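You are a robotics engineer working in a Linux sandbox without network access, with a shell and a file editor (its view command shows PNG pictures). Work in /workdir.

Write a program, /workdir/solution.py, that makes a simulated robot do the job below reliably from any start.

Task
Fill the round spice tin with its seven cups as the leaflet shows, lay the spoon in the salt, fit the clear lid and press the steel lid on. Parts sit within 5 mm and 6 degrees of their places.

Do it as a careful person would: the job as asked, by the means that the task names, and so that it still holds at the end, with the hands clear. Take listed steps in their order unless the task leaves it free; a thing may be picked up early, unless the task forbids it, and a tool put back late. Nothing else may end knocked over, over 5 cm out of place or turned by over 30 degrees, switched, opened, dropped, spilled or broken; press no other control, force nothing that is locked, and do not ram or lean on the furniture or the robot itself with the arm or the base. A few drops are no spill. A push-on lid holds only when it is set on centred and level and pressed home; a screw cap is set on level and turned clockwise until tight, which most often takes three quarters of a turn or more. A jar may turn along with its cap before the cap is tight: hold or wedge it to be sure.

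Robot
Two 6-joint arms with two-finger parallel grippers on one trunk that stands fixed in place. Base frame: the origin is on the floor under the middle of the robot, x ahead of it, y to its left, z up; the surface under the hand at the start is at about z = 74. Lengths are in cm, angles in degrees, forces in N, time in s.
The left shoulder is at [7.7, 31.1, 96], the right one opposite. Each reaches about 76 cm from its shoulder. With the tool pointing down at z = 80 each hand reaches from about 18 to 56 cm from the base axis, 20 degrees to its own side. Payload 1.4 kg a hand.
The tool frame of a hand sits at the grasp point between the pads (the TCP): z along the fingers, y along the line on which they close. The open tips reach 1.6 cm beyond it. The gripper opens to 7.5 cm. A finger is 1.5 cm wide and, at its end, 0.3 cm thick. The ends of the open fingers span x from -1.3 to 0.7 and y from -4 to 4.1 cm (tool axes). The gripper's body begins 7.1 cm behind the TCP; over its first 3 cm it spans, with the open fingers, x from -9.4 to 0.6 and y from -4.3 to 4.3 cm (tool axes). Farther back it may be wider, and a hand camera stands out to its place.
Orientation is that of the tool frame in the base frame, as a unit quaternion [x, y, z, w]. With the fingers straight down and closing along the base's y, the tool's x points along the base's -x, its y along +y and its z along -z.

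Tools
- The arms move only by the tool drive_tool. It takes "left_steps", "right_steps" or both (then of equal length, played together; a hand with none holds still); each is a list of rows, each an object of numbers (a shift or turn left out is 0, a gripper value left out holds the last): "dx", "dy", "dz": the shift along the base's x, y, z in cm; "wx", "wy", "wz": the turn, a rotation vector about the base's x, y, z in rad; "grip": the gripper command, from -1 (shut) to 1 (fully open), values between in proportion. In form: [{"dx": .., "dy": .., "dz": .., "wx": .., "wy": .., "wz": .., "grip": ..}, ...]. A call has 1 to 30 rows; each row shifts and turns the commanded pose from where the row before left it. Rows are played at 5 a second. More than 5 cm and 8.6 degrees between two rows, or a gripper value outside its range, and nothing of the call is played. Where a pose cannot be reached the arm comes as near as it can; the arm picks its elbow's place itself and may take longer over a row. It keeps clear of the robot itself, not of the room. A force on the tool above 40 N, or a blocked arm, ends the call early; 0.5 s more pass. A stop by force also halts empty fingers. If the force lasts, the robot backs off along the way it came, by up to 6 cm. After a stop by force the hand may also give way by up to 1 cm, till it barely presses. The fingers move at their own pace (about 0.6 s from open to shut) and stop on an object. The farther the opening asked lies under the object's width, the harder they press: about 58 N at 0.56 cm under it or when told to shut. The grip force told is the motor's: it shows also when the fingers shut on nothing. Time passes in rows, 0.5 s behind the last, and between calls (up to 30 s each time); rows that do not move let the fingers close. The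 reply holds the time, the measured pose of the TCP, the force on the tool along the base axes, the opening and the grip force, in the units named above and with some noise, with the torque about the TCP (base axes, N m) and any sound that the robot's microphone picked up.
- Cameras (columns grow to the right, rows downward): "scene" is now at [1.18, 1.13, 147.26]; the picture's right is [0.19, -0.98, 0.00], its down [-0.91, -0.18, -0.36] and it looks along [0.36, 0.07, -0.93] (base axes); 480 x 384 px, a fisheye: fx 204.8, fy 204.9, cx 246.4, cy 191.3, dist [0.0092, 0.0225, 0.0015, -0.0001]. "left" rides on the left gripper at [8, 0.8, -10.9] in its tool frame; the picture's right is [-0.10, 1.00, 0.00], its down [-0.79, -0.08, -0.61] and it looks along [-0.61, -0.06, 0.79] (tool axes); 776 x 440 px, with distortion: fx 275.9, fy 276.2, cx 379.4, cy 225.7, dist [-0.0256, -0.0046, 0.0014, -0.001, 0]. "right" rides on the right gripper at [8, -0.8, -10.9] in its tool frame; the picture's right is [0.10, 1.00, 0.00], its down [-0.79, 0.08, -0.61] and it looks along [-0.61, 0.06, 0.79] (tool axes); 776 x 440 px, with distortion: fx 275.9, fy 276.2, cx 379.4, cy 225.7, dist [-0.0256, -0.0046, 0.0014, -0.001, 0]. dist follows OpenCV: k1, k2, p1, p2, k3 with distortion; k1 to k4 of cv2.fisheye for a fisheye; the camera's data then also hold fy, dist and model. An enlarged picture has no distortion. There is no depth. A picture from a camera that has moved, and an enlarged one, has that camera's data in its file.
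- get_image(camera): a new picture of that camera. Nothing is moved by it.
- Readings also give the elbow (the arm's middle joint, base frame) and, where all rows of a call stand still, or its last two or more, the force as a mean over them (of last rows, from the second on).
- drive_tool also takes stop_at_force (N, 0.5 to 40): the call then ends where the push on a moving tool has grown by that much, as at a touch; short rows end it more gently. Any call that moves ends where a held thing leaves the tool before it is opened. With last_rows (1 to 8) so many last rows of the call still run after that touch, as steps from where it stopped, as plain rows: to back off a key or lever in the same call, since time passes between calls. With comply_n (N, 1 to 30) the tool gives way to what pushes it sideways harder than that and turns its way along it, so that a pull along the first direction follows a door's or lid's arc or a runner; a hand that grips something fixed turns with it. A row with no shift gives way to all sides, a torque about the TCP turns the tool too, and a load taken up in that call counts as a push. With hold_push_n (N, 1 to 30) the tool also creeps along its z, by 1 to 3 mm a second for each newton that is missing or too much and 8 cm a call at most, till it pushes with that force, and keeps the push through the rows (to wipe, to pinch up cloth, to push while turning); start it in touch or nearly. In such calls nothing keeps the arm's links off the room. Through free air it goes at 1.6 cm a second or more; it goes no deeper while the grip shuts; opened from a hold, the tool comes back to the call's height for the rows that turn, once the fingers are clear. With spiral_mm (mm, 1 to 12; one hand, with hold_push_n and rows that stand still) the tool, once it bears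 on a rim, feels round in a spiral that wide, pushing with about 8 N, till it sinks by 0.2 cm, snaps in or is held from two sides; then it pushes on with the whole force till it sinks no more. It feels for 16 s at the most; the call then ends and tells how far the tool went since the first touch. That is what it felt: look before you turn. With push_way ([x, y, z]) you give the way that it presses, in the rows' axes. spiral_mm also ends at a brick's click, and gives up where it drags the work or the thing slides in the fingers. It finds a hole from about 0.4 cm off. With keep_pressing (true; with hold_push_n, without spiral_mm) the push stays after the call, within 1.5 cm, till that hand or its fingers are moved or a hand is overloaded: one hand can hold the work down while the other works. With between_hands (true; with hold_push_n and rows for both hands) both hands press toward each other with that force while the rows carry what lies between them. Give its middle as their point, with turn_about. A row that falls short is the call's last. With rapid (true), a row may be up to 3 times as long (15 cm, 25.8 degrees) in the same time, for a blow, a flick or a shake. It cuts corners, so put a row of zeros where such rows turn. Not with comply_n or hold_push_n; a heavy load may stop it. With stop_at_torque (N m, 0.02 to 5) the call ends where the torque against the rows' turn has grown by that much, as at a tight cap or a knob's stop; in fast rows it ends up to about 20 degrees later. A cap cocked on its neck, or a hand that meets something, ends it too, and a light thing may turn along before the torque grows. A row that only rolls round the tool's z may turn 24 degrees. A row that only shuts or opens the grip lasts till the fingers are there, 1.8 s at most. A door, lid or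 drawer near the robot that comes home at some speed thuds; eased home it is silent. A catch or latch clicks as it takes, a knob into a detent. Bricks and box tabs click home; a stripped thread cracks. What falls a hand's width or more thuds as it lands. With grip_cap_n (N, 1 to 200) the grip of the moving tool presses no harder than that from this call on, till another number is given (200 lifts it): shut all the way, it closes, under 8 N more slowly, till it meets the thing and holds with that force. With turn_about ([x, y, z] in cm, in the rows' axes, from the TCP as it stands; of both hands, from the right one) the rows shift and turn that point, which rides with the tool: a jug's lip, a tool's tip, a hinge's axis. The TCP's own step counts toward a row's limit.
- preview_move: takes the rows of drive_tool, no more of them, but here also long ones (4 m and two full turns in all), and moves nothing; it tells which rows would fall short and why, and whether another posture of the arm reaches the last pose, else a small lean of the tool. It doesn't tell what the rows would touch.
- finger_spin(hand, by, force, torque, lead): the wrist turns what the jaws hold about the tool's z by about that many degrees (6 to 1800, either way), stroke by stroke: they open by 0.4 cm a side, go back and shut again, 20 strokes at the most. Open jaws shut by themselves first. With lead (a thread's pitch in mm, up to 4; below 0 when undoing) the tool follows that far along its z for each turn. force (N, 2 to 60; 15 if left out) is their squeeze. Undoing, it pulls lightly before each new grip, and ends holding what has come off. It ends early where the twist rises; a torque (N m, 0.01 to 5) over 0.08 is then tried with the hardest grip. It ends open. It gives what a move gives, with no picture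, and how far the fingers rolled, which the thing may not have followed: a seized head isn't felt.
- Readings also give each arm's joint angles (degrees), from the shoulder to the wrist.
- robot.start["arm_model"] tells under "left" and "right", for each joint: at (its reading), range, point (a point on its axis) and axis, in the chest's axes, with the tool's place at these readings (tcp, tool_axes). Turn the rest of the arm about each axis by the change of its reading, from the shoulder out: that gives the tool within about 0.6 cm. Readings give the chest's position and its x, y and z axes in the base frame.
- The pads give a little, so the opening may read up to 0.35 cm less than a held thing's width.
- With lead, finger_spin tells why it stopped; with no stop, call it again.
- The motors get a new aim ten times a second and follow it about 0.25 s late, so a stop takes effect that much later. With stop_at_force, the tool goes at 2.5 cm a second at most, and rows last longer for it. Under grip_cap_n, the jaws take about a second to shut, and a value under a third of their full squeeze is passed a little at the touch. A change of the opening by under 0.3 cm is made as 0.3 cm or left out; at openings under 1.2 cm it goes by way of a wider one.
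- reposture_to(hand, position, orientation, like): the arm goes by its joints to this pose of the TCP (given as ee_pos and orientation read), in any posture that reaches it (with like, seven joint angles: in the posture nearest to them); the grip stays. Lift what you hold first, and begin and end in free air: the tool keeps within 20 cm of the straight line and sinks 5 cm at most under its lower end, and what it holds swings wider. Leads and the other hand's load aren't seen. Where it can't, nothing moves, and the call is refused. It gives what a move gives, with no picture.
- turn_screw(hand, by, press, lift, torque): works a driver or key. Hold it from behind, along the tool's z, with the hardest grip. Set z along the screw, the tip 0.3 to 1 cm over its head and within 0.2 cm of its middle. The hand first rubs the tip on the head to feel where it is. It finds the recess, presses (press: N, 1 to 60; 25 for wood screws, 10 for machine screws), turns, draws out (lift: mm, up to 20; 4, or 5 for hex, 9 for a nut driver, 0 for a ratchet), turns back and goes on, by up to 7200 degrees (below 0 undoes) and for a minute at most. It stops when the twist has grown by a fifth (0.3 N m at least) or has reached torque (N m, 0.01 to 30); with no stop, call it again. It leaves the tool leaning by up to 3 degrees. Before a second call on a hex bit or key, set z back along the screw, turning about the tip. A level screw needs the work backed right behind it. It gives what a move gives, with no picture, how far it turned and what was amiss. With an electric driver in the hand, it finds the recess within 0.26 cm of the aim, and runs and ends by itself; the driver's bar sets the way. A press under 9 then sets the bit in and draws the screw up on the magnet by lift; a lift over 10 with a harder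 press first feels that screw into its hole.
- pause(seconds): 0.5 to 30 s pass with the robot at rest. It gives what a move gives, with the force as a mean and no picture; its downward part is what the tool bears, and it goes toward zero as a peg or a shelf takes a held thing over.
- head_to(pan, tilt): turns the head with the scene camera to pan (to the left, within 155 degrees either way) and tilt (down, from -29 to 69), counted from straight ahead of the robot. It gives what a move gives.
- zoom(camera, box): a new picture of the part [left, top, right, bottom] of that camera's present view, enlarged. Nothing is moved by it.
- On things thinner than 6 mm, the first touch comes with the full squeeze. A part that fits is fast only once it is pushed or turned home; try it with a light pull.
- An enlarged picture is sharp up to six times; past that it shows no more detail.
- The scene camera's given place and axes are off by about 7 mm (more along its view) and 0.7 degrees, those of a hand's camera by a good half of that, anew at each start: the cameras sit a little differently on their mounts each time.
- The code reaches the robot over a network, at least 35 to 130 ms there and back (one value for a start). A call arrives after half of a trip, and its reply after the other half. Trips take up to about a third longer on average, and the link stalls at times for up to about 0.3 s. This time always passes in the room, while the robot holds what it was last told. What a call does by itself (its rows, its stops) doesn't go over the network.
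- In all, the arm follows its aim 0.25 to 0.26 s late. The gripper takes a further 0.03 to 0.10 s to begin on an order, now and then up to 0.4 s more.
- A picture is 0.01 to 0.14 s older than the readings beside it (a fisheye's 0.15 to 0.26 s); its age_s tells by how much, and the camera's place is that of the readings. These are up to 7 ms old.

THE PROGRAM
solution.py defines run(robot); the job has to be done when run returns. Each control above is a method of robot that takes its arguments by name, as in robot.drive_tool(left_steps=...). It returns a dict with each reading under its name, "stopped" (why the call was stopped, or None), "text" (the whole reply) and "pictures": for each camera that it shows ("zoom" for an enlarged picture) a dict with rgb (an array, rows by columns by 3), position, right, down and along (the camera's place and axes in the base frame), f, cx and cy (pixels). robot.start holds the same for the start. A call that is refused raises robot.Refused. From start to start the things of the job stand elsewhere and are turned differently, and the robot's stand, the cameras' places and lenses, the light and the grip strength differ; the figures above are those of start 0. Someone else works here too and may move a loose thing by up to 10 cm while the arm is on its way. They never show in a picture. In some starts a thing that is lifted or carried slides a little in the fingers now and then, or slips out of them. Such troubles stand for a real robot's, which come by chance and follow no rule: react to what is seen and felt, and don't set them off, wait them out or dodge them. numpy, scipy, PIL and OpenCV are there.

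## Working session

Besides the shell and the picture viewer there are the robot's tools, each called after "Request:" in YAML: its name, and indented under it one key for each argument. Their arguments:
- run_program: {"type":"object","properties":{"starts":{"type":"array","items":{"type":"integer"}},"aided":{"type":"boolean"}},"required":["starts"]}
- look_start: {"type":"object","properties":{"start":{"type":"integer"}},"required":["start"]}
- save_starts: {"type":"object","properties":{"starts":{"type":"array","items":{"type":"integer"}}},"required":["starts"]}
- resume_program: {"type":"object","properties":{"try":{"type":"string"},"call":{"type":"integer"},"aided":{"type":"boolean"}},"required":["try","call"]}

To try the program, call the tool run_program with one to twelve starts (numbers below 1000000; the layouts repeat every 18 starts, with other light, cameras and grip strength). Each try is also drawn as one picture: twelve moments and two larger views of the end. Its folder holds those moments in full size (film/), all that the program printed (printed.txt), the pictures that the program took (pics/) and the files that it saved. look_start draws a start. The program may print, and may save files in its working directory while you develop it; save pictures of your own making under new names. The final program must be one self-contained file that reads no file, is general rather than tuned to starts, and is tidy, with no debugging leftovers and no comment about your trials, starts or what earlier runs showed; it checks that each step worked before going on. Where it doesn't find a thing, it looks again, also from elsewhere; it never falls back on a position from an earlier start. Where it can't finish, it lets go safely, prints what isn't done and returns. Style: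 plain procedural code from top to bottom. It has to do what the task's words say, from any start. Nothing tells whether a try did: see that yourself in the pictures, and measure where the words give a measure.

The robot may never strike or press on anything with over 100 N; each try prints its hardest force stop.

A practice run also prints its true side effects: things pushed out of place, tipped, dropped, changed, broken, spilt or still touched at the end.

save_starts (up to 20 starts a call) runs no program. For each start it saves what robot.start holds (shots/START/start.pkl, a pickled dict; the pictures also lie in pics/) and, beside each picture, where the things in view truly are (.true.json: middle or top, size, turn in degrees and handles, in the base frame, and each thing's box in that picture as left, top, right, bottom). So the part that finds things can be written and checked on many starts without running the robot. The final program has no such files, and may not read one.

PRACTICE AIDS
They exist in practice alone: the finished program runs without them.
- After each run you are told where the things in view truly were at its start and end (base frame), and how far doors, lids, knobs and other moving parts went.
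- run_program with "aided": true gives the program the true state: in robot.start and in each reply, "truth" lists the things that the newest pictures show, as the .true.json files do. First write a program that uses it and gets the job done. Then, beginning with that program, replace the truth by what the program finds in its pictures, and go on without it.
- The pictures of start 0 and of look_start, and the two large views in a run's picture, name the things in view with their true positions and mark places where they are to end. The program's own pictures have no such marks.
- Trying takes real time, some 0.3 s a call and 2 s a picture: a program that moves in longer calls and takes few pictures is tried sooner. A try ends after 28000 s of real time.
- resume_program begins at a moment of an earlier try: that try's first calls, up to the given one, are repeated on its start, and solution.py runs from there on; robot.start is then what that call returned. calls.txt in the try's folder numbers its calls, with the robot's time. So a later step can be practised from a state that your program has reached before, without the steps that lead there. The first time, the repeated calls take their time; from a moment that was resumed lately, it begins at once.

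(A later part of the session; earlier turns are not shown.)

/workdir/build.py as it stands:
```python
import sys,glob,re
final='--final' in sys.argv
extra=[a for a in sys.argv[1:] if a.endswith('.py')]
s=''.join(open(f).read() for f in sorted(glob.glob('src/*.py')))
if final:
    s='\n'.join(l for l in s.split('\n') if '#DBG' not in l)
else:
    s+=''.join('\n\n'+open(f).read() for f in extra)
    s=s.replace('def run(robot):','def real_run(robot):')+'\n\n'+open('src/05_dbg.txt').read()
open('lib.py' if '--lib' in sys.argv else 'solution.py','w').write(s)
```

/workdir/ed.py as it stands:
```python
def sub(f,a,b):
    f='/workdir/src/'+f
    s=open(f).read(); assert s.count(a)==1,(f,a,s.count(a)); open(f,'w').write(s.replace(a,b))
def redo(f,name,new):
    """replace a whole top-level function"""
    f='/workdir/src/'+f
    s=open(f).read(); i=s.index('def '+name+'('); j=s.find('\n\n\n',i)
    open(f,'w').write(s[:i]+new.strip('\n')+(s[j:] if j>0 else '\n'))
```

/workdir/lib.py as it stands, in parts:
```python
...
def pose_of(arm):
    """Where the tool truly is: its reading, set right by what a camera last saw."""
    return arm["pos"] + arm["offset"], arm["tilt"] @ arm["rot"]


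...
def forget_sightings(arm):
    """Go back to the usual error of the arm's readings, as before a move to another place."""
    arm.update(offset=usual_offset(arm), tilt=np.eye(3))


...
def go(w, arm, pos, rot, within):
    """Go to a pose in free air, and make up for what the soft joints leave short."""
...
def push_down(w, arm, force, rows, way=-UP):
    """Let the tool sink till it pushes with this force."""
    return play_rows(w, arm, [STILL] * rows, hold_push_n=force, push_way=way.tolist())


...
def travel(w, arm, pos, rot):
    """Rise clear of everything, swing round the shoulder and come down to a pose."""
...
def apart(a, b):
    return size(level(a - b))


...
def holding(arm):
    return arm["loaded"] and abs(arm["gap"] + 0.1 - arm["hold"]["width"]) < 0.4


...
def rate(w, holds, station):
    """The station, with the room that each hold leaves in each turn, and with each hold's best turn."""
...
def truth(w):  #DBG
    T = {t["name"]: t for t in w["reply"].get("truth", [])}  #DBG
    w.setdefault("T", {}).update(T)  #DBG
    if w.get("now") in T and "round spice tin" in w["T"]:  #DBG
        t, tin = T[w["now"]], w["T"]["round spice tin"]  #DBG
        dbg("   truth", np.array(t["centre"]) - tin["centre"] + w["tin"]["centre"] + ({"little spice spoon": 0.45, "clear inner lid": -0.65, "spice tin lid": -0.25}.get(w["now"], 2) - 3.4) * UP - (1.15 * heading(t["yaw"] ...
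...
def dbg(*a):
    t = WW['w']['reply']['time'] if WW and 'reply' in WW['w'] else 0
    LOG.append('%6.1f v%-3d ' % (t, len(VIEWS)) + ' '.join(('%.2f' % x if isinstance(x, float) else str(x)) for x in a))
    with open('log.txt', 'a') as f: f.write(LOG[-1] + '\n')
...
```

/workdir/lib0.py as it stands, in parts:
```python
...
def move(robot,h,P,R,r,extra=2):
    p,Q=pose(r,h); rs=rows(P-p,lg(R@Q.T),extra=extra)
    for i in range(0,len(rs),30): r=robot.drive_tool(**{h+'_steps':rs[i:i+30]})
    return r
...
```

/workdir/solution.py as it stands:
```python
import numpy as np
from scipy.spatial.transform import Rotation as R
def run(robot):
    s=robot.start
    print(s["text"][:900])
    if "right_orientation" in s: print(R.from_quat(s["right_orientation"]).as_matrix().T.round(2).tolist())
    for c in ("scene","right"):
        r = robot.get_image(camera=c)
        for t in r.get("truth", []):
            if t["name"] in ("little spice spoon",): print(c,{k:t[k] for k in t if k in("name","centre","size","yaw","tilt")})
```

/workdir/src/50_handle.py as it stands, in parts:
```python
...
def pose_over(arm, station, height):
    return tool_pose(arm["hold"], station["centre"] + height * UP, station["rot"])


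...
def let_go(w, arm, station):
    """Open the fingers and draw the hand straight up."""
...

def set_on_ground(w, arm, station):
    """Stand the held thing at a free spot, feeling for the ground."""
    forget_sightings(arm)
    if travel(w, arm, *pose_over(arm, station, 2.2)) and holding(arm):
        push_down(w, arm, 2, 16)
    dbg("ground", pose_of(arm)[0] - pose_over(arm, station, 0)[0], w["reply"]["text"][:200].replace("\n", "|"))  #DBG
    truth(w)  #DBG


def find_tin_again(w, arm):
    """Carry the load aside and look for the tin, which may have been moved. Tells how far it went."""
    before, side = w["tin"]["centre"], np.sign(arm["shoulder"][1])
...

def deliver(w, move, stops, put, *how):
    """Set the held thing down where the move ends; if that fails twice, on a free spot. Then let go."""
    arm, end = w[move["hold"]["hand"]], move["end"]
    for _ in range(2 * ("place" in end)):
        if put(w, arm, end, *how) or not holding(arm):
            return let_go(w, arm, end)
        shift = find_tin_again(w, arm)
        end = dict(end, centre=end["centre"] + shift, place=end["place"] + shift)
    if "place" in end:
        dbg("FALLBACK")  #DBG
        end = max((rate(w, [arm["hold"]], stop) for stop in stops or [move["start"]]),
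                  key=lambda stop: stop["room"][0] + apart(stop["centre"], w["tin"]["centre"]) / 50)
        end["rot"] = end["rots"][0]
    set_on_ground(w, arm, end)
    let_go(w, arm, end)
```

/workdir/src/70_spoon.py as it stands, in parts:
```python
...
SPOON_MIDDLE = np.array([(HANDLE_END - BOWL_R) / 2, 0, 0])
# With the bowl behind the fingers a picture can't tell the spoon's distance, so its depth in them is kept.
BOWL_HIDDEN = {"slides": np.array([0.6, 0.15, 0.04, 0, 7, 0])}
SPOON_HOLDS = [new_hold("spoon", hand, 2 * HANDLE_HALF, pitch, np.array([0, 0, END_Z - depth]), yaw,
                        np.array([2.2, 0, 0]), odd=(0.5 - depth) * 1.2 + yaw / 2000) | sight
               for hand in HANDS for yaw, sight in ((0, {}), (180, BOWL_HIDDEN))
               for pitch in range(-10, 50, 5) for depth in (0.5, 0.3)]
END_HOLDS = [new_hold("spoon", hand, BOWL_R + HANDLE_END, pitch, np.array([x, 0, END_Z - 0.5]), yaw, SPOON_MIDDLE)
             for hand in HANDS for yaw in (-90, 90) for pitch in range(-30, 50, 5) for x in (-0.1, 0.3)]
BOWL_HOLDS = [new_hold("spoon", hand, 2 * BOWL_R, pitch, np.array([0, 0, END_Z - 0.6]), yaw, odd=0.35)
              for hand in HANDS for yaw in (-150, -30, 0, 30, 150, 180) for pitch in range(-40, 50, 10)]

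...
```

```bash
cd /workdir; cat src/22_things.py; cat ed.py; cat src/25_survey.py
```

```text
# ---------------------------------------------------------------- things
# A thing is a dict with its "outline", its "centre" (the middle of its top) and its turn "rot".

def polygon(corners, spacing):
    corners = np.array(corners, float)
    return np.concatenate([line(a, b, int(size(b - a) / spacing) + 1) for a, b in zip(corners, corners[1:])])


def new_kind(outline, least, least_held=0, slides=None, turns=(1, 1, 0), seen_from=None):
    """least, least_held: the share of the outline that a picture must bear out. slides: how far the
    thing may move in the fingers, along and about its axes. turns: how well a turn about each axis
    shows. seen_from: gives the outline for a camera's place, where it depends on that."""
    return {"outline": outline, "least": least, "least_held": least_held, "slides": np.array(slides),
            "turns": np.array(turns), "seen_from": seen_from, "pivot": ZERO}


HANDLE = polygon([[BOWL_R, -HANDLE_HALF, 0], [HANDLE_END, -HANDLE_HALF, 0],
                  [HANDLE_END, HANDLE_HALF, 0], [BOWL_R, HANDLE_HALF, 0]], 0.1)
FOOT = polygon([[HANDLE_END, y * HANDLE_HALF, z * SPOON_H] for y, z in ((-1, 0), (-1, -1), (1, -1), (1, 0))], 0.12)
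BOWL = np.concatenate([ring(z * UP, UP, r, 0, 40) for r, z in ((BOWL_R + 0.01, 0), (0.91, -0.62), (0.56, -SPOON_H))])
DISC, BEVEL, SKIRT = ring(ZERO, UP, 8.74, 0, 130), ring(-0.33 * UP, UP, 9.06, 0, 130), ring(-1.33 * UP, UP, 9.06, 0, 70)


def spoon_from(eye):
    """The spoon's top and, from near by, as much of the bowl's silhouette and the foot as its handle lets show."""
    if size(eye) > 40:
        return np.r_[ring(ZERO, UP, BOWL_R - 0.04, 0.1, 28), HANDLE]
    bowl = BOWL[:, 0]
    flat = (bowl - eye) @ np.transpose(basis(unit(eye))) / ((eye - bowl) @ unit(eye))[:, None]
    hull = bowl[cv2.convexHull(np.float32(flat), returnPoints=False)[:, 0]]
    below = np.r_[polygon(np.r_[hull, hull[:1]], 0.15), FOOT]
    x, y, z = below[:, 0].T
    share = z / np.minimum(z - eye[2], -0.1)
    x, y = x + share * (eye[0] - x), y + share * (eye[1] - y)
    covered = (z > -0.05) | (x > 0) & (x < HANDLE_END) & (np.abs(y) < HANDLE_HALF + 0.05)
    return np.r_[ring(ZERO, UP, BOWL_R - 0.04, 0.1, 64), HANDLE, below[~covered]]


def steel_lid_from(eye):
    """The lid's top, and its bevel and skirt where they face the camera."""
    return np.concatenate([DISC] + [edge[dot(unit(level(edge[:, 0])) + slope * UP, eye - edge[:, 0]) >= 0]
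                                    for edge, slope in ((BEVEL, 0.6), (SKIRT, -0.2))])


KINDS = {
    "cup": new_kind(ring(ZERO, UP, CUP_R - CUP_WALL / 2, CUP_WALL, 60), 0.55, 0.7, (0.8, 0.2, 0.8, 5, 14, 0)),
    "tin": new_kind(ring(ZERO, UP, TIN_R - TIN_WALL / 2, TIN_WALL, 150), 0.33),
    "clear lid": new_kind(ring(ZERO, UP, 8.22, 0.46, 120), 0.5, 0.5, (0.8, 0.4, 0.8, 5, 10, 0)),
    "steel lid": new_kind(np.r_[DISC, BEVEL, SKIRT], 0.5, 0.5, (0.8, 0.4, 0.8, 5, 10, 0), seen_from=steel_lid_from),
    "board": new_kind(polygon(BOARD_HALF * np.sqrt(2) * heading(np.arange(45, 406, 90)), 1.4), 0.3),
    "spoon": new_kind(np.r_[BOWL, HANDLE, FOOT], 0.42, 0.5, (0.9, 0.2, 0.6, 10, 12, 0), (0.4, 0.4, 1), spoon_from)}


def new_thing(kind, centre, rot=np.eye(3)):
    return dict(KINDS[kind], centre=np.array(centre, float), rot=rot)


def outline_of(thing):
    return moved(thing["outline"], thing["rot"], thing["centre"])


def tilt_of(thing):
    return angle(thing["rot"][:, 2], UP)


def around(thing, limits):
    """Points that a picture must hold to show a thing anywhere within these limits."""
    points = thing["outline"][::3, 0]
    reach = np.add(limits[:3], 0.4 + np.abs(points).max() * np.radians(limits[5]))
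    corners = reach * [[x, y, z] for x in (-1, 1) for y in (-1, 1) for z in (-0.7, 0.7)]
    return thing["centre"] + (points[:, None] + corners).reshape(-1, 3) @ thing["rot"].T


def fit_thing(view, thing, limits, hidden=None):
    """The thing as the picture shows it, within limits along its own axes and about its pivot.
    hidden tells which points to leave out."""
    view, pivot = cropped(view, around(thing, limits)), thing["pivot"]
    eye = (view["eye"] - thing["centre"]) @ thing["rot"]
    outline = thing["seen_from"](eye) if thing["seen_from"] else thing["outline"]
    if hidden:
        outline = outline[~hidden(thing["centre"] + outline[:, 0] @ thing["rot"].T)]
    view.update(eye=eye - pivot, axes=view["axes"] @ thing["rot"])
    rot, shift, cover = fit_outline(view, moved(outline, np.eye(3), -pivot), limits)
    return dict(thing, centre=thing["centre"] + thing["rot"] @ (pivot + shift - rot @ pivot), rot=thing["rot"] @ rot,
                cover=cover)
def sub(f,a,b):
    f='/workdir/src/'+f
    s=open(f).read(); assert s.count(a)==1,(f,a,s.count(a)); open(f,'w').write(s.replace(a,b))
def redo(f,name,new):
    """replace a whole top-level function"""
    f='/workdir/src/'+f
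    s=open(f).read(); i=s.index('def '+name+'('); j=s.find('\n\n\n',i)
    open(f,'w').write(s[:i]+new.strip('\n')+(s[j:] if j>0 else '\n'))


# ---------------------------------------------------------------- the head camera

def scene_view(w, points):
    head = w["lens"]["scene"]
    picture = zoom_on(w, "scene", head["position"], camera_axes(head), points)
    view = new_view(picture, picture["position"] - w["head_error"], camera_axes(picture))
    keep(view)  #DBG
    return view


def plan_view(eye, views):
    """The whole table, as a camera at the head's place would show it looking straight down."""
    x, y = np.mgrid[SURVEY_X[1]:SURVEY_X[0]:-0.09, SURVEY_Y[1]:SURVEY_Y[0]:-0.09]
    points, rgb = np.stack([x, y, 0 * x + 77], -1), np.zeros(x.shape + (3,), np.uint8)
    inmost = np.full(x.shape, -1e9)
    for view in views:
        px = project(view, points)
        inside = np.minimum(px, np.array(view["rgb"].shape[1::-1]) - px).min(-1)
        rgb[inside > inmost] = sample(view["rgb"], px)[inside > inmost]
        inmost = np.maximum(inside, inmost)
    picture = {"rgb": rgb, "f": (eye[2] - 77) / 0.09,
               "cx": (SURVEY_Y[1] - eye[1]) / 0.09, "cy": (SURVEY_X[1] - eye[0]) / 0.09}
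    return new_view(picture, eye, -np.eye(3)[[1, 0, 2]])


def at_height(view, px, z):
    """The point at this height that a pixel shows."""
    ray = np.r_[(px - view["middle"]) / view["f"], 1] @ view["axes"]
    return view["eye"] + ray * (z - view["eye"][2]) / ray[2]


def peaks(score, count, spacing):
    """The pixels where a map is highest, one from each hill."""
    score, found = score.copy(), []
    for _ in range(count):
        found.append(np.unravel_index(score.argmax(), score.shape)[::-1])
        cv2.circle(score, [int(v) for v in found[-1]], spacing, -9, -1)
    return np.array(found)


def likely_places(plan, kind, z, count, yaws=(0,)):
    """Where in the plan view a thing's outline, in one of these headings, meets most edges."""
    maps, middle, scores = widened(edge_maps(plan), 3), np.array([45, 10, z]), []
    maps = maps - 0.5 * np.array([cv2.blur(m, (21, 21)) for m in maps])
    pad = np.pad(maps, ((0, 0), (130, 130), (130, 130)))
    for yaw in yaws:
        outline = outline_of(new_thing(kind, middle, spin(yaw)))
        points, _, across = edges_of(plan, outline[::max(len(outline) // 40, 1)] * [[1], [1], [0]])
        spots = np.round((project(plan, points) - project(plan, middle)) / 2).astype(int) + 130
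        scores.append(sum(pad[way, v:v + maps.shape[1], u:u + maps.shape[2]]
                          for way, (u, v) in zip(way_of(across), spots)))
    return [new_thing(kind, at_height(plan, 2 * np.array([u, v]), z), spin(yaws[np.argmax([s[v, u] for s in scores])]))
            for u, v in peaks(np.max(scores, 0), count, 18)]


def slid_to(view, thing, z):
    """The thing, moved along the line of sight to this height."""
    return dict(thing, centre=at_height(view, project(view, thing["centre"]), z))


def tone_round(view, thing, radii):
    return tone_at(view, np.concatenate([circle(thing["centre"], thing["rot"][:, 2], r, 24) for r in radii]))


def on_wood(view, thing, radii):
    return tone_round(view, thing, radii)[1] < WOOD


def best_fit(view, guesses, limits, least):
    best = max((fit_thing(view, guess, limits) for guess in guesses), key=lambda t: t["cover"], default=None)
    return best if best and best["cover"] > least else None


def apart(a, b):
    return size(level(a - b))


def in_tin(w, place):
    return apart(place, w["tin"]["centre"]) < TIN_R


def beyond_board(w, places):
    """How far places lie outside the board's edge; below 0 they are on it."""
    return np.abs((places - w["board"]["centre"]) @ w["board"]["rot"][:, :2]).max(-1) - BOARD_HALF


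def ground_at(w, place):
    return TABLE_Z + BOARD_H * (beyond_board(w, place) < 0)


def bare_spots(w, plan):
    """Spots on the board, and on the table from its near corner to the tin, that show bare wood."""
    board, steps = w["board"], np.linspace(-1, 1, 5) * (BOARD_HALF - 4.5)
    tin_y = (w["tin"]["centre"] - board["centre"]) @ board["rot"][:, 1]
    spots = [[x, y, 0] for x in steps for y in steps]
    spots += [[1 - BOARD_HALF, y * np.sign(tin_y), -BOARD_H] for y in np.arange(BOARD_HALF + 5, abs(tin_y) + 5, 4)]
    spots = board["centre"] + spots @ board["rot"].T
    woods = [sample(plan["tones"], project(plan, circle(spot, UP, 3.6, 24))[None])[0, :, 1] < WOOD for spot in spots]
    return [spot for spot, wood in zip(spots, woods) if wood.mean() > 0.8]


def balance_light(plan, place):
    """Take the strength and the colour of the light out of the plan view, going by the table round a place."""
    points = np.array([circle(place, UP, radius, 40) for radius in range(12, 19)])
    table = np.median(sample(plan["rgb"], project(plan, points)), (0, 1))
    plan["tones"] = tones(plan["rgb"] * TABLE_RGB / np.maximum(table, 1))


def find_tin(w, plan):
    """Find the tin and the board; the tin's known height also tells how high the camera is."""
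    guesses = [guess for guess in likely_places(plan, "tin", TABLE_Z + TIN_H, 3)
               if "tin" not in w or apart(guess["centre"], w["tin"]["centre"]) < 13]
    tin = best_fit(plan, guesses, (1, 1, 2.5, 0, 0, 0), 0.45)
    if not tin:
        return False
    w["head_error"] = (tin["centre"][2] - TABLE_Z - TIN_H) * UP
    plan["eye"] = plan["eye"] - w["head_error"]
    w["tin"] = dict(tin, centre=tin["centre"] - w["head_error"])
    balance_light(plan, w["tin"]["centre"] - TIN_H * UP)
    guesses = [guess for guess in likely_places(plan, "board", TABLE_Z + BOARD_H, 3, range(-45, 45, 3))
               if on_wood(plan, guess, (4, 8, 12))]
    board = best_fit(plan, guesses[:1], (1, 1, 1, 0, 0, 3), 0.3)
    if board:
        w["board"] = slid_to(plan, board, TABLE_Z + BOARD_H)
        w["spots"] = bare_spots(w, plan)
    return bool(board)


def rim_in_sight(w, cup, eye):
    """As much of the rim of a cup in the tin as shows over the tin's wall."""
    rim, top = outline_of(cup), w["tin"]["centre"]
    passing = eye + (rim[:, 0] - eye) * (top[2] - eye[2]) / (cup["centre"][2] - eye[2])
    return rim[np.linalg.norm(passing - top, axis=1) < TIN_R - 0.3]


def standing(w, plan, cup):
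    """A cup that was roughly found, set upright on its ground unless the picture shows that it leans."""
    if not in_tin(w, cup["centre"]):
        if tilt_of(cup) > 7:
            return slid_to(plan, cup, TABLE_Z + BOARD_H / 2 + CUP_H)
        return slid_to(plan, new_thing("cup", cup["centre"]), ground_at(w, cup["centre"]) + CUP_H)
    upright = slid_to(plan, new_thing("cup", cup["centre"]), TABLE_Z + TIN_FLOOR + CUP_H)
    rim = moved(rim_in_sight(w, upright, plan["eye"]), np.eye(3), -upright["centre"])
    seen = fit_thing(plan, dict(upright, outline=rim), (0.8, 0.8, 0, 0, 0, 0))
    dbg("   standing", "%.2f %.2f %.0f" % (cup["cover"], seen["cover"], tilt_of(cup)), seen["centre"] - w["tin"]["centre"])  #DBG
    if tilt_of(cup) > 7 and seen["cover"] < cup["cover"] - 0.2:
        return slid_to(plan, cup, upright["centre"][2] + 1)
    return dict(seen, outline=cup["outline"])


def misses(w, thing):
    """How often a hand's camera has looked in vain where a thing seems to be."""
    return sum(apart(thing["centre"], place) < 2 for place in w["in vain"])


def find_cups(w, plan):
    """Find the seven cups by their rims and tell them apart by the colours of their spices."""
    cups = [fit_thing(plan, guess, (0.7, 0.7, 1.2, 22, 22, 0)) for guess in likely_places(plan, "cup", 78.4, 16)
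            if in_tin(w, guess["centre"]) or on_wood(plan, guess, (3.5, 4.2))]
    seen = np.array([tone_round(plan, cup, (0.6, 1.2, 1.7)) for cup in cups]).reshape(-1, 3)
    doubt, cast = np.array([max(0.6 - cup["cover"], 0) for cup in cups]), ZERO
    for _ in range(3):
        errors = seen - np.array([SPICE_TONES[name] for name in CUPS])[:, None]
        costs = np.linalg.norm((errors - cast) * [0.4, 1, 1.5], axis=-1) + doubt + 0.02 * np.arange(len(cups))
        names, chosen = linear_sum_assignment(costs + [0.1 * misses(w, cup) for cup in cups])
        cast = np.median(errors[names, chosen], 0)
    dbg("cups", costs[names, chosen], chosen, np.array([cups[k]["cover"] for k in chosen]), cast)  #DBG
    w["cups"] = {CUPS[name]: standing(w, plan, cups[k]) for name, k in zip(names, chosen) if costs[name, k] < 0.65}
    return len(w["cups"]) == len(CUPS)


def grey_patches(view, place, count):
    """Points at the height of a place where the picture has grey patches the size of the spoon's bowl."""
    scale = view["f"] / ((place - view["eye"]) @ view["axes"][2])
    blue = cv2.GaussianBlur(view["tones"][..., 1], (0, 0), 0.25 * scale)
    patches = cv2.morphologyEx(blue, cv2.MORPH_TOPHAT, np.ones((int(2.6 * scale) | 1,) * 2, np.uint8))
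    patches = cv2.GaussianBlur(patches, (0, 0), 0.35 * scale)
    return [at_height(view, px, place[2]) for px in peaks(patches, count, int(1.5 * scale))]


def fit_spoon(view, bowls, yaws, depth):
    """The spoon with its bowl at one of these places, by its outline and by the grey within its bowl."""
    guesses = [new_thing("spoon", bowl, spin(yaw) @ turn([roll, 0, 0]))
               for bowl in bowls for yaw in yaws for roll in (-0.7, 0, 0.7)]
    spoons = [fit_thing(view, guess, (0.6, 0.6, depth, 24, 18, 18)) for guess in guesses]
    for spoon in spoons:
        out = heading(np.linspace(45, 315, 24)) @ spoon["rot"].T
        inside, outside = sample(view["tones"], project(view, spoon["centre"] + [0.8 * out, 1.35 * out]))[..., 1]
        spoon["cover"] = 0.7 * spoon["cover"] + 0.3 * np.clip((inside - outside) / 0.3, 0, 1).mean()
    best = max(spoons, key=lambda spoon: spoon["cover"], default=None)
    return best if best and best["cover"] > 0.55 else None


def find_spoon(w, plan):
    """Find the spoon on the board or on the table round the board and the tin."""
    tin = w["tin"]["centre"]
    bowls = [bowl for bowl in grey_patches(plan, w["board"]["centre"] + 0.5 * UP, 90)
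             if min(apart(bowl, tin), apart(at_height(plan, project(plan, bowl), tin[2]), tin)) > TIN_R + 0.8
             and (beyond_board(w, bowl) < 14 or apart(bowl, tin) < 24)
             and on_wood(plan, new_thing("spoon", bowl), (1.8, 2.4))
             and all(apart(bowl, cup["centre"]) > CUP_R + 2 for cup in w["cups"].values())]
    spoons = filter(None, (fit_spoon(plan, [bowl], range(0, 360, 30), 0.1) for bowl in bowls[:3]))
    w["spoon"] = max(spoons, default=None, key=lambda spoon: spoon["cover"] - 0.15 * misses(w, spoon))
    return bool(w["spoon"])


def find_lid(w, plan, kind):
    """Find a lid that lies outside the tin."""
    guesses = [guess for guess in likely_places(plan, kind, TABLE_Z + 0.5 + LIDS[kind]["top"], 4)
               if apart(guess["centre"], w["tin"]["centre"]) > 2 * TIN_R - 2]
    guesses = [guess for guess in guesses if has_knob(plan, guess, kind)]
    w[kind] = best_fit(plan, guesses, (1, 1, 1.5, 4, 4, 0), 0.5)
    return bool(w[kind])


def has_knob(view, lid, kind):
    knob = dict(lid, centre=lid["centre"] + 0.6 * LIDS[kind]["knob"] * UP)
    return tone_round(view, knob, (0.3, 0.6))[0] < tone_round(view, knob, (2.5, 3.5))[0] - 0.2


def survey(w, find=None, *what):
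    """Picture the whole table and find the tin and what is asked for; if need be, with the head turned."""
    for hand in HANDS:
        park(w, w[hand])
    for pan, tilt in HEAD_POSES:
        if w["head"] != (pan, tilt):
            w["robot"].head_to(pan=pan, tilt=tilt)
            w["robot"].pause(seconds=0.5)
            w["head"], w["lens"]["scene"] = (pan, tilt), w["robot"].get_image(camera="scene")["pictures"]["scene"]
        w["head_error"] = ZERO
        tiles = [scene_view(w, np.array([[x + a, y + b, 77.0] for a in (-1, 18, 37) for b in (-1, 18, 37)]))
                 for x in range(*SURVEY_X, 36) for y in range(*SURVEY_Y, 36)]
        del VIEWS[-8:]  #DBG
        plan = plan_view(tiles[0]["eye"], tiles)
        keep(plan)  #DBG
        if find_tin(w, plan) and (not find or find(w, plan, *what)):
            return True
        dbg("SURVEY FAILED")  #DBG
    return False
```

```bash
cd /workdir; cat src/20_vision.py; ls runs | tail -30
```

```text
# ---------------------------------------------------------------- pictures

def camera_axes(picture):
    return Rotation.from_matrix([picture[key] for key in ("right", "down", "along")]).as_matrix()


def tones(rgb):
    """Brightness and two colour differences, on a log scale so that the light matters little."""
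    mix = np.float32([[0.33, -1, 0.6], [0.34, 0, -1.2], [0.33, 1, 0.6]])
    return cv2.GaussianBlur(np.log(rgb.astype(np.float32) + 14) @ mix, (0, 0), 0.7)


def new_view(picture, eye, axes):
    return {"rgb": picture["rgb"], "tones": tones(picture["rgb"]), "edges": None,
            "eye": eye, "axes": axes, "f": picture["f"], "middle": np.array([picture["cx"], picture["cy"]])}


def project(view, points):
    p = (points - view["eye"]) @ view["axes"].T
    return view["middle"] + view["f"] * p[..., :2] / np.maximum(p[..., 2:], 1e-3)


def in_view(view, px, margin=0):
    return ((px >= margin) & (px <= np.array(view["rgb"].shape[1::-1]) - 1 - margin)).all(-1)


def sample(image, px):
    px = np.clip(px, -1e4, 1e4).astype(np.float32)
    return cv2.remap(image, px[..., 0], px[..., 1], cv2.INTER_LINEAR, borderMode=cv2.BORDER_REPLICATE)


def zoom_on(w, camera, eye, axes, points):
    """An enlarged picture that holds these points, for a camera at this pose."""
    lens = w["lens"][camera]
    p = (points - eye) @ axes.T
    off = np.maximum(np.linalg.norm(p[:, :2], axis=1), 1e-6)
    theta = np.arctan2(off, p[:, 2])
    spread = theta * (1 + 0.02 * theta ** 2) if camera == "scene" else np.tan(np.minimum(theta, 1.3))
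    px = [lens["cx"], lens["cy"]] + lens["f"] * p[:, :2] * (spread / off)[:, None]
    whole = np.array(lens["rgb"].shape[1::-1], float)
    px = np.clip(px, 0, whole)
    half = np.clip((px.max(0) - px.min(0)) / 2, 24, whole / 2)
    half = np.clip(half, half.max() / 1.75, whole / 2)
    middle = np.clip((px.max(0) + px.min(0)) / 2, half, whole - half)
    box = [int(v) for v in np.r_[np.ceil(middle - half), np.floor(middle + half)]]
    return listen(w, w["robot"].zoom(camera=camera, box=box))["pictures"]["zoom"]


def cropped(view, points):
    """The part of a view that holds these points."""
    px = np.clip(project(view, points), 0, view["rgb"].shape[1::-1])
    left, top = np.minimum(px.min(0), np.array(view["rgb"].shape[1::-1]) - 16).astype(int)
    right, bottom = np.maximum(px.max(0), [left + 16, top + 16]).astype(int)
    view.setdefault("marks", [])  #DBG
    part = dict(view, middle=view["middle"] - [left, top], edges=None)
    part.update({key: view[key][top:bottom, left:right] for key in ("rgb", "tones")})
    return part


def tone_at(view, points):
    return np.median(sample(view["tones"], project(view, points)[None])[0], 0)


def edge_maps(view):
    """At half size and for 8 directions across: how clearly a sharp edge passes each pixel."""
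    if view["edges"] is None:
        sharp = view["tones"] - cv2.GaussianBlur(view["tones"], (0, 0), 2.5)
        gx, gy = cv2.Sobel(sharp, -1, 1, 0) / 4, cv2.Sobel(sharp, -1, 0, 1) / 4
        xx, xy, yy = (cv2.pyrDown((a * b) @ np.ones(3, np.float32)) for a, b in ((gx, gx), (gx, gy), (gy, gy)))
        grain = 0.02 + 2 * cv2.blur(np.sqrt(np.maximum((xx + yy) / 2 - np.hypot((xx - yy) / 2, xy), 0)), (7, 7))
        edges, (v, u) = [], np.mgrid[-3:4, -3:4]
        for c, s, _ in heading(np.arange(8) * 22.5):
            stroke = np.exp(-(c * u + s * v) ** 2 - (c * v - s * u) ** 2 / 12)
            across = float(2 * (c * c - s * s)) * (xx - yy) + float(8 * c * s) * xy - xx - yy
            edges.append(np.sqrt(np.maximum(cv2.filter2D(across, -1, stroke / stroke.sum()), 0)))
        edges = np.array(edges)
        view["edges"] = np.float32(edges / (edges + grain))
    return view["edges"]


def way_of(across):
    return np.round(np.arctan2(across[:, 1], across[:, 0]) * 8 / np.pi).astype(int) % 8


def widened(maps, pixels):
    box = (int(pixels) | 1,) * 2
    return np.array([cv2.blur(cv2.dilate(m, np.ones(box, np.uint8)), box) for m in maps])


def edge_profiles(view, px, across, offsets):
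    """How clearly an edge passes at these offsets from each point."""
    spots, along = px[:, None] + offsets[:, None] * across[:, None], across[:, None, ::-1] * [1, -1]
    tone = sum(sample(view["tones"], spots + k * along) for k in range(-3, 4, 2)) / 4
    step = np.roll(tone, -3, 1) - np.roll(tone, 3, 1)
    step[:, :3] = step[:, -3:] = 0
    step = np.maximum(np.linalg.norm(step, axis=-1) - np.linalg.norm(np.median(step, 1, keepdims=True), axis=-1), 0)
    peak = cv2.dilate(step, np.ones((1, 11), np.uint8)) + 1e-6
    return (step / peak) ** 3 * peak ** 2 / (peak ** 2 + 0.05 ** 2) * in_view(view, spots, 3)


# ---------------------------------------------------------------- fitting outlines to pictures
# An outline is an array of points by 3 by 3: each point, the line's direction there, and half the
# width of the line, if it is a band with two edges such as the top of a thin wall.

def ring(centre, normal, radius, band=0.0, count=72):
    out = circle(np.zeros(3), normal, 1, count)
    return np.stack([centre + radius * out, np.cross(normal, out), band / 2 * out], 1)


def line(a, b, count):
    return np.array([[a + (b - a) * (k + 0.5) / count, unit(b - a), np.zeros(3)] for k in range(count)])


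def moved(outline, rot, shift):
    result = outline @ rot.T
    result[:, 0] += shift
    return result


def edges_of(view, outline):
    """The outline's edges that are in view: (their points, offsets in pixels, directions across)."""
    outline = outline[in_view(view, project(view, outline[:, 0]), 4)]
    points = outline[:, 0]
    px = project(view, points)
    across = unit(project(view, points + 0.01 * outline[:, 1]) - px)[:, ::-1] * [1, -1]
    half = np.abs(dot(project(view, points + outline[:, 2]) - px, across))
    band = outline[:, 2].any(1)
    half = (np.maximum(half, 1.1) * band)[:, None] * across
    return np.r_[points, points[band]], np.r_[half, -half[band]], np.r_[across, across[band]]


def fit_outline(view, outline, limits):
    """The turn and the shift that lay an outline on the picture's edges, and the share of it that the
    picture then bears out. limits: 3 in cm and 3 in degrees, along and about the outline's axes."""
    rng, limits = np.random.default_rng(0), np.r_[limits[:3], np.radians(limits[3:])] + 1e-6
    points, beside, across = edges_of(view, outline)
    if len(points) < 16:
        return np.eye(3), np.zeros(3), 0.0

    def pixels(x, points):
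        x = x * limits
        return project(view, x[:, None, :3] + points @ turn(x[:, 3:]).transpose(0, 2, 1))

    def slopes(x):
        return dot(pixels(x + 1e-3 * np.eye(6), points) - pixels(x[None], points), across) / 1e-3

    def improve(x, score, spread, rounds):
        """Random steps, each of which moves the outline by about so many pixels."""
        for _ in range(rounds):
            y = x[:, None] + rng.normal(size=(len(x), 32, 6)) / np.hypot(gains / spread, 4) @ modes
            y[:, 0] = x
            s = (score(y.reshape(-1, 6)).reshape(len(x), -1) - 0.01 * dot(y, y) - (np.abs(y) > 1.3).any(-1))
            x = y[np.arange(len(x)), s.argmax(1)]
        return x[np.argsort(-s.max(1))], s.max()

    def rough(x):
        px = np.clip((pixels(x, points[few]) + beside[few]) / 2 + 0.5, 0, np.array(maps.shape[:0:-1]) - 1).astype(int)
        return maps[way, px[..., 1], px[..., 0]].mean(1)

    _, gains, modes = np.linalg.svd(slopes(np.zeros(6)).T / np.sqrt(len(points)), full_matrices=False)
    few = np.unique(np.linspace(0, len(points) - 1, 91).astype(int))
    way, slack = way_of(across[few]), 2.0
    while np.prod(np.maximum(gains / slack, 1)) > 400:
        slack *= 1.6
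    x, maps = rng.uniform(-1, 1, (6000, 6)), widened(edge_maps(view), slack)
    x[0] = 0
    x = x[np.argsort(0.01 * dot(x, x) - rough(x))[:64]]
    while slack > 1.9:
        maps = widened(edge_maps(view), slack)
        x = improve(x, rough, slack / 3, 3)[0][:max(len(x) * 2 // 3, 12)]
        slack /= 1.6

    def polish(x0, spreads):
        points, beside, across = edges
        profiles = edge_profiles(view, pixels(x0[None], points)[0] + beside, across, np.arange(-40, 41) / 4)
        slope, x = slopes(x0), np.tile(x0, (6, 1))
        for spread in spreads:
            smooth = cv2.GaussianBlur(profiles, (21, 1), 0.5 + 2 * spread)
            x, best = improve(x, lambda y: smooth[np.arange(len(points)), np.clip(
                40.5 + 4 * (y - x0) @ slope, 0, 80).astype(int)].mean(1), spread, 3)
        return best, x[0], profiles[np.arange(len(points)), np.clip(40.5 + 4 * (x[0] - x0) @ slope, 0, 80).astype(int)]

    def renew(x):
        rot, shift = turn(x[3:] * limits[3:]), x[:3] * limits[:3]
        points, beside, across = edges_of(view, moved(outline, rot, shift))
        return (points - shift) @ rot, beside, across

    expected, edges = len(points), renew(x[0])
    points, beside, across = edges
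    if len(points) < max(16, 0.6 * expected):
        return np.eye(3), np.zeros(3), 0.0
    x = max((polish(start, (1.5, 0.8, 0.4)) for start in x[:6]), key=lambda result: result[0])[1]
    _, x, clear = polish(x, (0.5, 0.25, 0.12, 0.06))
    view.setdefault("marks", []).append((pixels(x[None], points)[0] + beside - view["middle"], clear > 0.25))  #DBG
    return turn(x[3:] * limits[3:]), x[:3] * limits[:3], float(np.minimum(2 * clear, 1).mean())
046_start90036
046_start90037
046_start90038
046_start90039
046_start90040
046_start90041
047_start90023
047_start90037
047_start90043
047_start90049
047_start90055
047_start90059
048_start90037
049_start90037
050_start90037
051_start90042
051_start90044
051_start90045
051_start90046
051_start90047
051_start90048
051_start90050
051_start90051
051_start90052
051_start90053
051_start90054
051_start90073
052_start90042
052_start90052
053_start90042
```

```bash
cd /workdir; grep -h " ground " runs/04[0-9]*/log.txt runs/03[5-9]*/log.txt runs/052*/log.txt 2>/dev/null | head -3; grep -h "ground \[" runs/0[345]*/log.txt | sed -E 's/.*ground \[([^]]*)\].*/\1/' | awk '{print $3}' | sort -n | awk '{a[NR]=$1} END{print NR, a[1],a[int(NR*.05)],a[int(NR*.5)],a[int(NR*.9)],a[int(NR*.95)],a[NR-5],a[NR-4],a[NR-3],a[NR-2],a[NR-1],a[NR]}'
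```

```text
 145.2 v23  ground [ 0.55 -0.65  0.66] time: 145.2|left_ee_pos: [36.78, -10.96, 79.52]|left_orientation: [0.407, 0.871, -0.114, 0.249]|left_ft_force: [-4.8, 7.1, 4.8]|left_mean force: [-1.1, 0.88, 3.19]|left_torque: [0.03, -0.02, -0.01]|le
 352.3 v55  ground [ 0.7  -0.77  0.59] time: 352.3|left_ee_pos: [36.93, -6.64, 79.8]|left_orientation: [0.375, 0.815, -0.189, 0.4]|left_ft_force: [-1.1, 2.3, 3.0]|left_mean force: [-0.97, 1.1, 3.8]|left_torque: [0.01, 0.05, 0.01]|left_fing
 950.3 v148 ground [ 0.3  -0.44  0.35] time: 950.3|left_ee_pos: [36.62, -18.52, 79.74]|left_orientation: [0.483, 0.833, -0.136, 0.235]|left_ft_force: [-0.6, 1.4, 2.9]|left_mean force: [-0.82, 1.48, 2.99]|left_torque: [0.06, 0.04, 0.03]|lef
193 -0.98 -0.53 0.17 0.59 0.82 0.89 0.92 0.97 1.21 1.41 2.43
```

```bash
cd /workdir; grep -H "ground \[" runs/0[345]*/log.txt | sed -E 's/(.*)ground \[([^]]*)\].*/\2 \1/' | sort -k3 -n -r | head -4
python3 - <<'E'
from ed import *
sub('70_spoon.py','''# With the bowl behind the fingers a picture can't tell the spoon's distance, so its depth in them is kept.
BOWL_HIDDEN = {"slides": np.array([0.6, 0.15, 0.04, 0, 7, 0])}
''','''# With the bowl behind the fingers a picture can't tell the spoon's distance, so its depth in them is kept.
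BOWL_HIDDEN = {"slides": np.array([0.6, 0.15, 0.04, 0, 7, 0])}
BY_ENDS, BY_BOWL = {"slides": np.array([0.2, 0.6, 0.5, 20, 3, 9])}, {"slides": np.array([0.6, 0.5, 0.6, 10, 12, 9])}
''')
sub('70_spoon.py','''yaw, SPOON_MIDDLE)
             for hand in HANDS for yaw in (-90, 90)''','''yaw, SPOON_MIDDLE)
             | BY_ENDS for hand in HANDS for yaw in (-90, 90)''')
sub('70_spoon.py','''yaw, odd=0.35)
''','''yaw, odd=0.35) | BY_BOWL
''')
redo('50_handle.py','set_on_ground','''
def set_on_ground(w, arm, station):
    """Stand the held thing at a free spot, feeling for the ground. Tells whether it is down."""
    forget_sightings(arm)
    if travel(w, arm, *pose_over(arm, station, 2.2)) and holding(arm):
        push_down(w, arm, 2, 16)
    dbg("ground", pose_of(arm)[0] - pose_over(arm, station, 0)[0], w["reply"]["text"][:200].replace("\\n", "|"))  #DBG
    truth(w)  #DBG
    return not holding(arm) or pose_of(arm)[0][2] < pose_over(arm, station, 1.7)[0][2]
''')
redo('50_handle.py','deliver','''
def deliver(w, move, stops, put, *how):
    """Set the held thing down where the move ends; if that fails, on the roomiest free spot. Then let go."""
    arm, end = w[move["hold"]["hand"]], move["end"]
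    for _ in range(2 * ("place" in end)):
        if put(w, arm, end, *how) or not holding(arm):
            return let_go(w, arm, end)
        shift = find_tin_again(w, arm)
        end = dict(end, centre=end["centre"] + shift, place=end["place"] + shift)
    if "place" in end or rate(w, [arm["hold"]], end)["room"][0] < -0.4 or not set_on_ground(w, arm, end):
        dbg("FALLBACK")  #DBG
        end = max((rate(w, [arm["hold"]], stop) for stop in stops or [move["start"]]),
                  key=lambda stop: stop["room"][0] + apart(stop["centre"], w["tin"]["centre"]) / 50)
        set_on_ground(w, arm, dict(end, rot=end["rots"][0]))
    let_go(w, arm, end)
''')
E
python3 build.py; grep -n "BY_" solution.py
```

```text
-0.01 -0.25  2.43 runs/034_start80/log.txt: 553.3 v107 
 0.25 -0.71  1.41 runs/030_start61/log.txt: 148.1 v22  
 0.24 -0.45  1.21 runs/047_start90023/log.txt: 337.9 v52  
 0.26 -0.56  0.97 runs/046_start90035/log.txt: 556.4 v91  
1410:BY_ENDS, BY_BOWL = {"slides": np.array([0.2, 0.6, 0.5, 20, 3, 9])}, {"slides": np.array([0.6, 0.5, 0.6, 10, 12, 9])}
1416:             | BY_ENDS for hand in HANDS for yaw in (-90, 90) for pitch in range(-30, 50, 5) for x in (-0.1, 0.3)]
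1417:BOWL_HOLDS = [new_hold("spoon", hand, 2 * BOWL_R, pitch, np.array([0, 0, END_Z - 0.6]), yaw, odd=0.35) | BY_BOWL
```

```bash
cd /workdir; grep -n -B14 -A8 "553.3 v107  ground" runs/034_start80/log.txt | cut -c1-200; grep -n "" runs/051_start90042/calls.txt | sed -n 640,672p | cut -c1-150
```

```text
640:640 825.8 s zoom
641:641 827.1 s drive_tool
642:642 828.1 s drive_tool
643:643 828.2 s zoom
644:644 830.3 s drive_tool
645:645 831.3 s drive_tool
646:646 832.4 s drive_tool
647:647 833.4 s drive_tool
648:648 834.6 s drive_tool
649:649 835.8 s drive_tool
650:650 837.0 s drive_tool
651:651 843.6 s drive_tool
652:652 844.5 s drive_tool
653:653 846.1 s drive_tool
654:654 846.2 s zoom
655:655 846.3 s zoom
656:656 846.4 s zoom
657:657 846.6 s zoom
658:658 846.7 s zoom
659:659 846.8 s zoom
660:660 846.9 s zoom
661:661 847.1 s zoom
662:662 850.1 s zoom
663:663 850.2 s zoom
664:664 850.4 s zoom
665:665 850.5 s zoom
666:666 850.6 s zoom
667:667 850.8 s zoom
668:668 850.9 s zoom
669:669 851.0 s zoom
670:670 875.0 s drive_tool
671:671 878.4 s drive_tool
672:672 878.5 s zoom
```

```bash
cd /workdir; grep -n -B14 -A8 "ground \[-0.01 -0.25  2.43" runs/034_start80/log.txt | cut -c1-200
```

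```text
460- 532.2 v106    fix [ 0.04 -0.13 -0.  ] [ 0.05 -0.04 -0.  ] cover 1.00
461- 532.2 v106 stage 1.60 0.11 est [45.08 30.03 80.34]
462- 533.5 v106   creep [ 0.05 -0.02  0.22] [ 4.1 -0.7  0. ]
463- 534.5 v106   creep [ 0.03 -0.03  0.1 ] [ 3.  -0.2 -0.2]
464- 535.5 v106   creep [-0.03  0.1   0.05] [-0.9  0.4  1.8]
465- 538.6 v106 gap 0 5.24 16.40 [0.0, 0.9, 0.8]
466- 539.6 v106   creep [ 0.17 -0.04  0.16] [ 1.9 -0.2 -1.8]
467- 540.6 v106   creep [ 0.01 -0.16 -0.12] [-4.9  0.3 -1.4]
468- 541.6 v106   creep [ 0.17  0.14 -0.01] [-0.4  0.7 -1.6]
469- 542.8 v106   creep [-0.06  0.06 -0.1 ] [-0.2  0.3 -1.6]
470- 544.0 v106   creep [-0.03 -0.01 -0.12] [ 0.8 -0.5 -2.2]
471- 545.2 v106   creep [-0.11  0.06 -0.19] [ 0.   0.2 -1.9]
472- 545.2 v107    held [-0.09  0.01 -0.2 ] [-0.   -0.33  0.  ] cover 0.99 5.24
473- 553.3 v107 STOPPED stopped in row 28 (left hand): the held thing left the tool; the commanded pose is now the measured one [1.9, -1.9, -0.9]
474: 553.3 v107 ground [-0.01 -0.25  2.43] time: 553.3|left_ee_pos: [27.18, -13.66, 80.48]|left_orientation: [0.572, 0.81, -0.075, 0.107]|left_ft_force: [1.9, -1.9, -0.9]|left_torque: [0.0, 0.01, 0.03
475- 555.3 v107 gap 7.40 7.42 0.10 [-0.5, 0.7, -0.3]
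476- 556.5 v107   creep [-0.01  0.04 -0.24] [-0.5 -0.6 -0.3]
477- 557.5 v107   creep [-0.1  -0.05 -0.17] [-3.6  6.  -1.1]
478- 558.5 v107   creep [ 0.03  0.02 -0.09] [ 0.3  0.7 -0.7]
479- 559.7 v107   creep [-0.07  0.27 -0.49] [ 0.5 -0.7 -0.3]
480- 560.7 v107   creep [-0.08 -0.07 -0.03] [ 0.6  0.7 -0.4]
481- 561.9 v107   creep [0.15 0.05 0.02] [ 1.   0.3 -1. ]
482- 574.5 v107 gap 7.50 7.42 0.10 [0.9, 1.3, 0.7]
```

Request:
resume_program:
  try: "051_start90042"
  call: 653
  aided: true

```text
start 90042: the program ran to its end; ended at 1377 s after 353 calls; force stops 1, the hardest at 42 N; side effects: none; picture: runs/054_start90042/film.png
truly, at the start (base frame, cm): round spice tin middle [51.7, -24.2, 77.4], turned -88.0 degrees; salt cup middle [50.0, -2.5, 76.8], turned -90.0 degrees; turmeric cup middle [41.0, 6.5, 76.8], turned -90.0 degrees; chilli cup middle [68.3, 16.8, 76.0], turned -66.0 degrees; fennel cup middle [59.0, -2.5, 76.8], turned -90.0 degrees; mustard cup middle [58.5, 4.7, 76.8], turned -100.0 degrees; coriander cup middle [51.9, 12.9, 76.8], turned -103.0 degrees; cumin cup middle [68.9, 7.4, 76.0], turned 161.0 degrees; little spice spoon middle [44.4, -8.1, 74.7], turned -1.0 degrees; clear inner lid middle [50.5, -69.1, 75.5], turned 147.0 degrees; spice tin lid middle [56.0, -46.8, 76.1], turned 178.0 degrees; square beech board middle [50.0, 6.5, 74.4], turned -90.0 degrees; grey drying mat middle [52.6, -58.9, 74.2], turned -94.0 degrees
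truly, at the end (base frame, cm): round spice tin middle [51.7, -24.2, 77.4], turned -88.0 degrees; spice tin lid middle [51.7, -24.2, 81.4], turned -152.0 degrees
A move was cut short: stopped in row 2 (right hand): the force on the tool passed its limit at 42 N (the readings are from after the stop); the commanded pose is now the measured one
Done.
```

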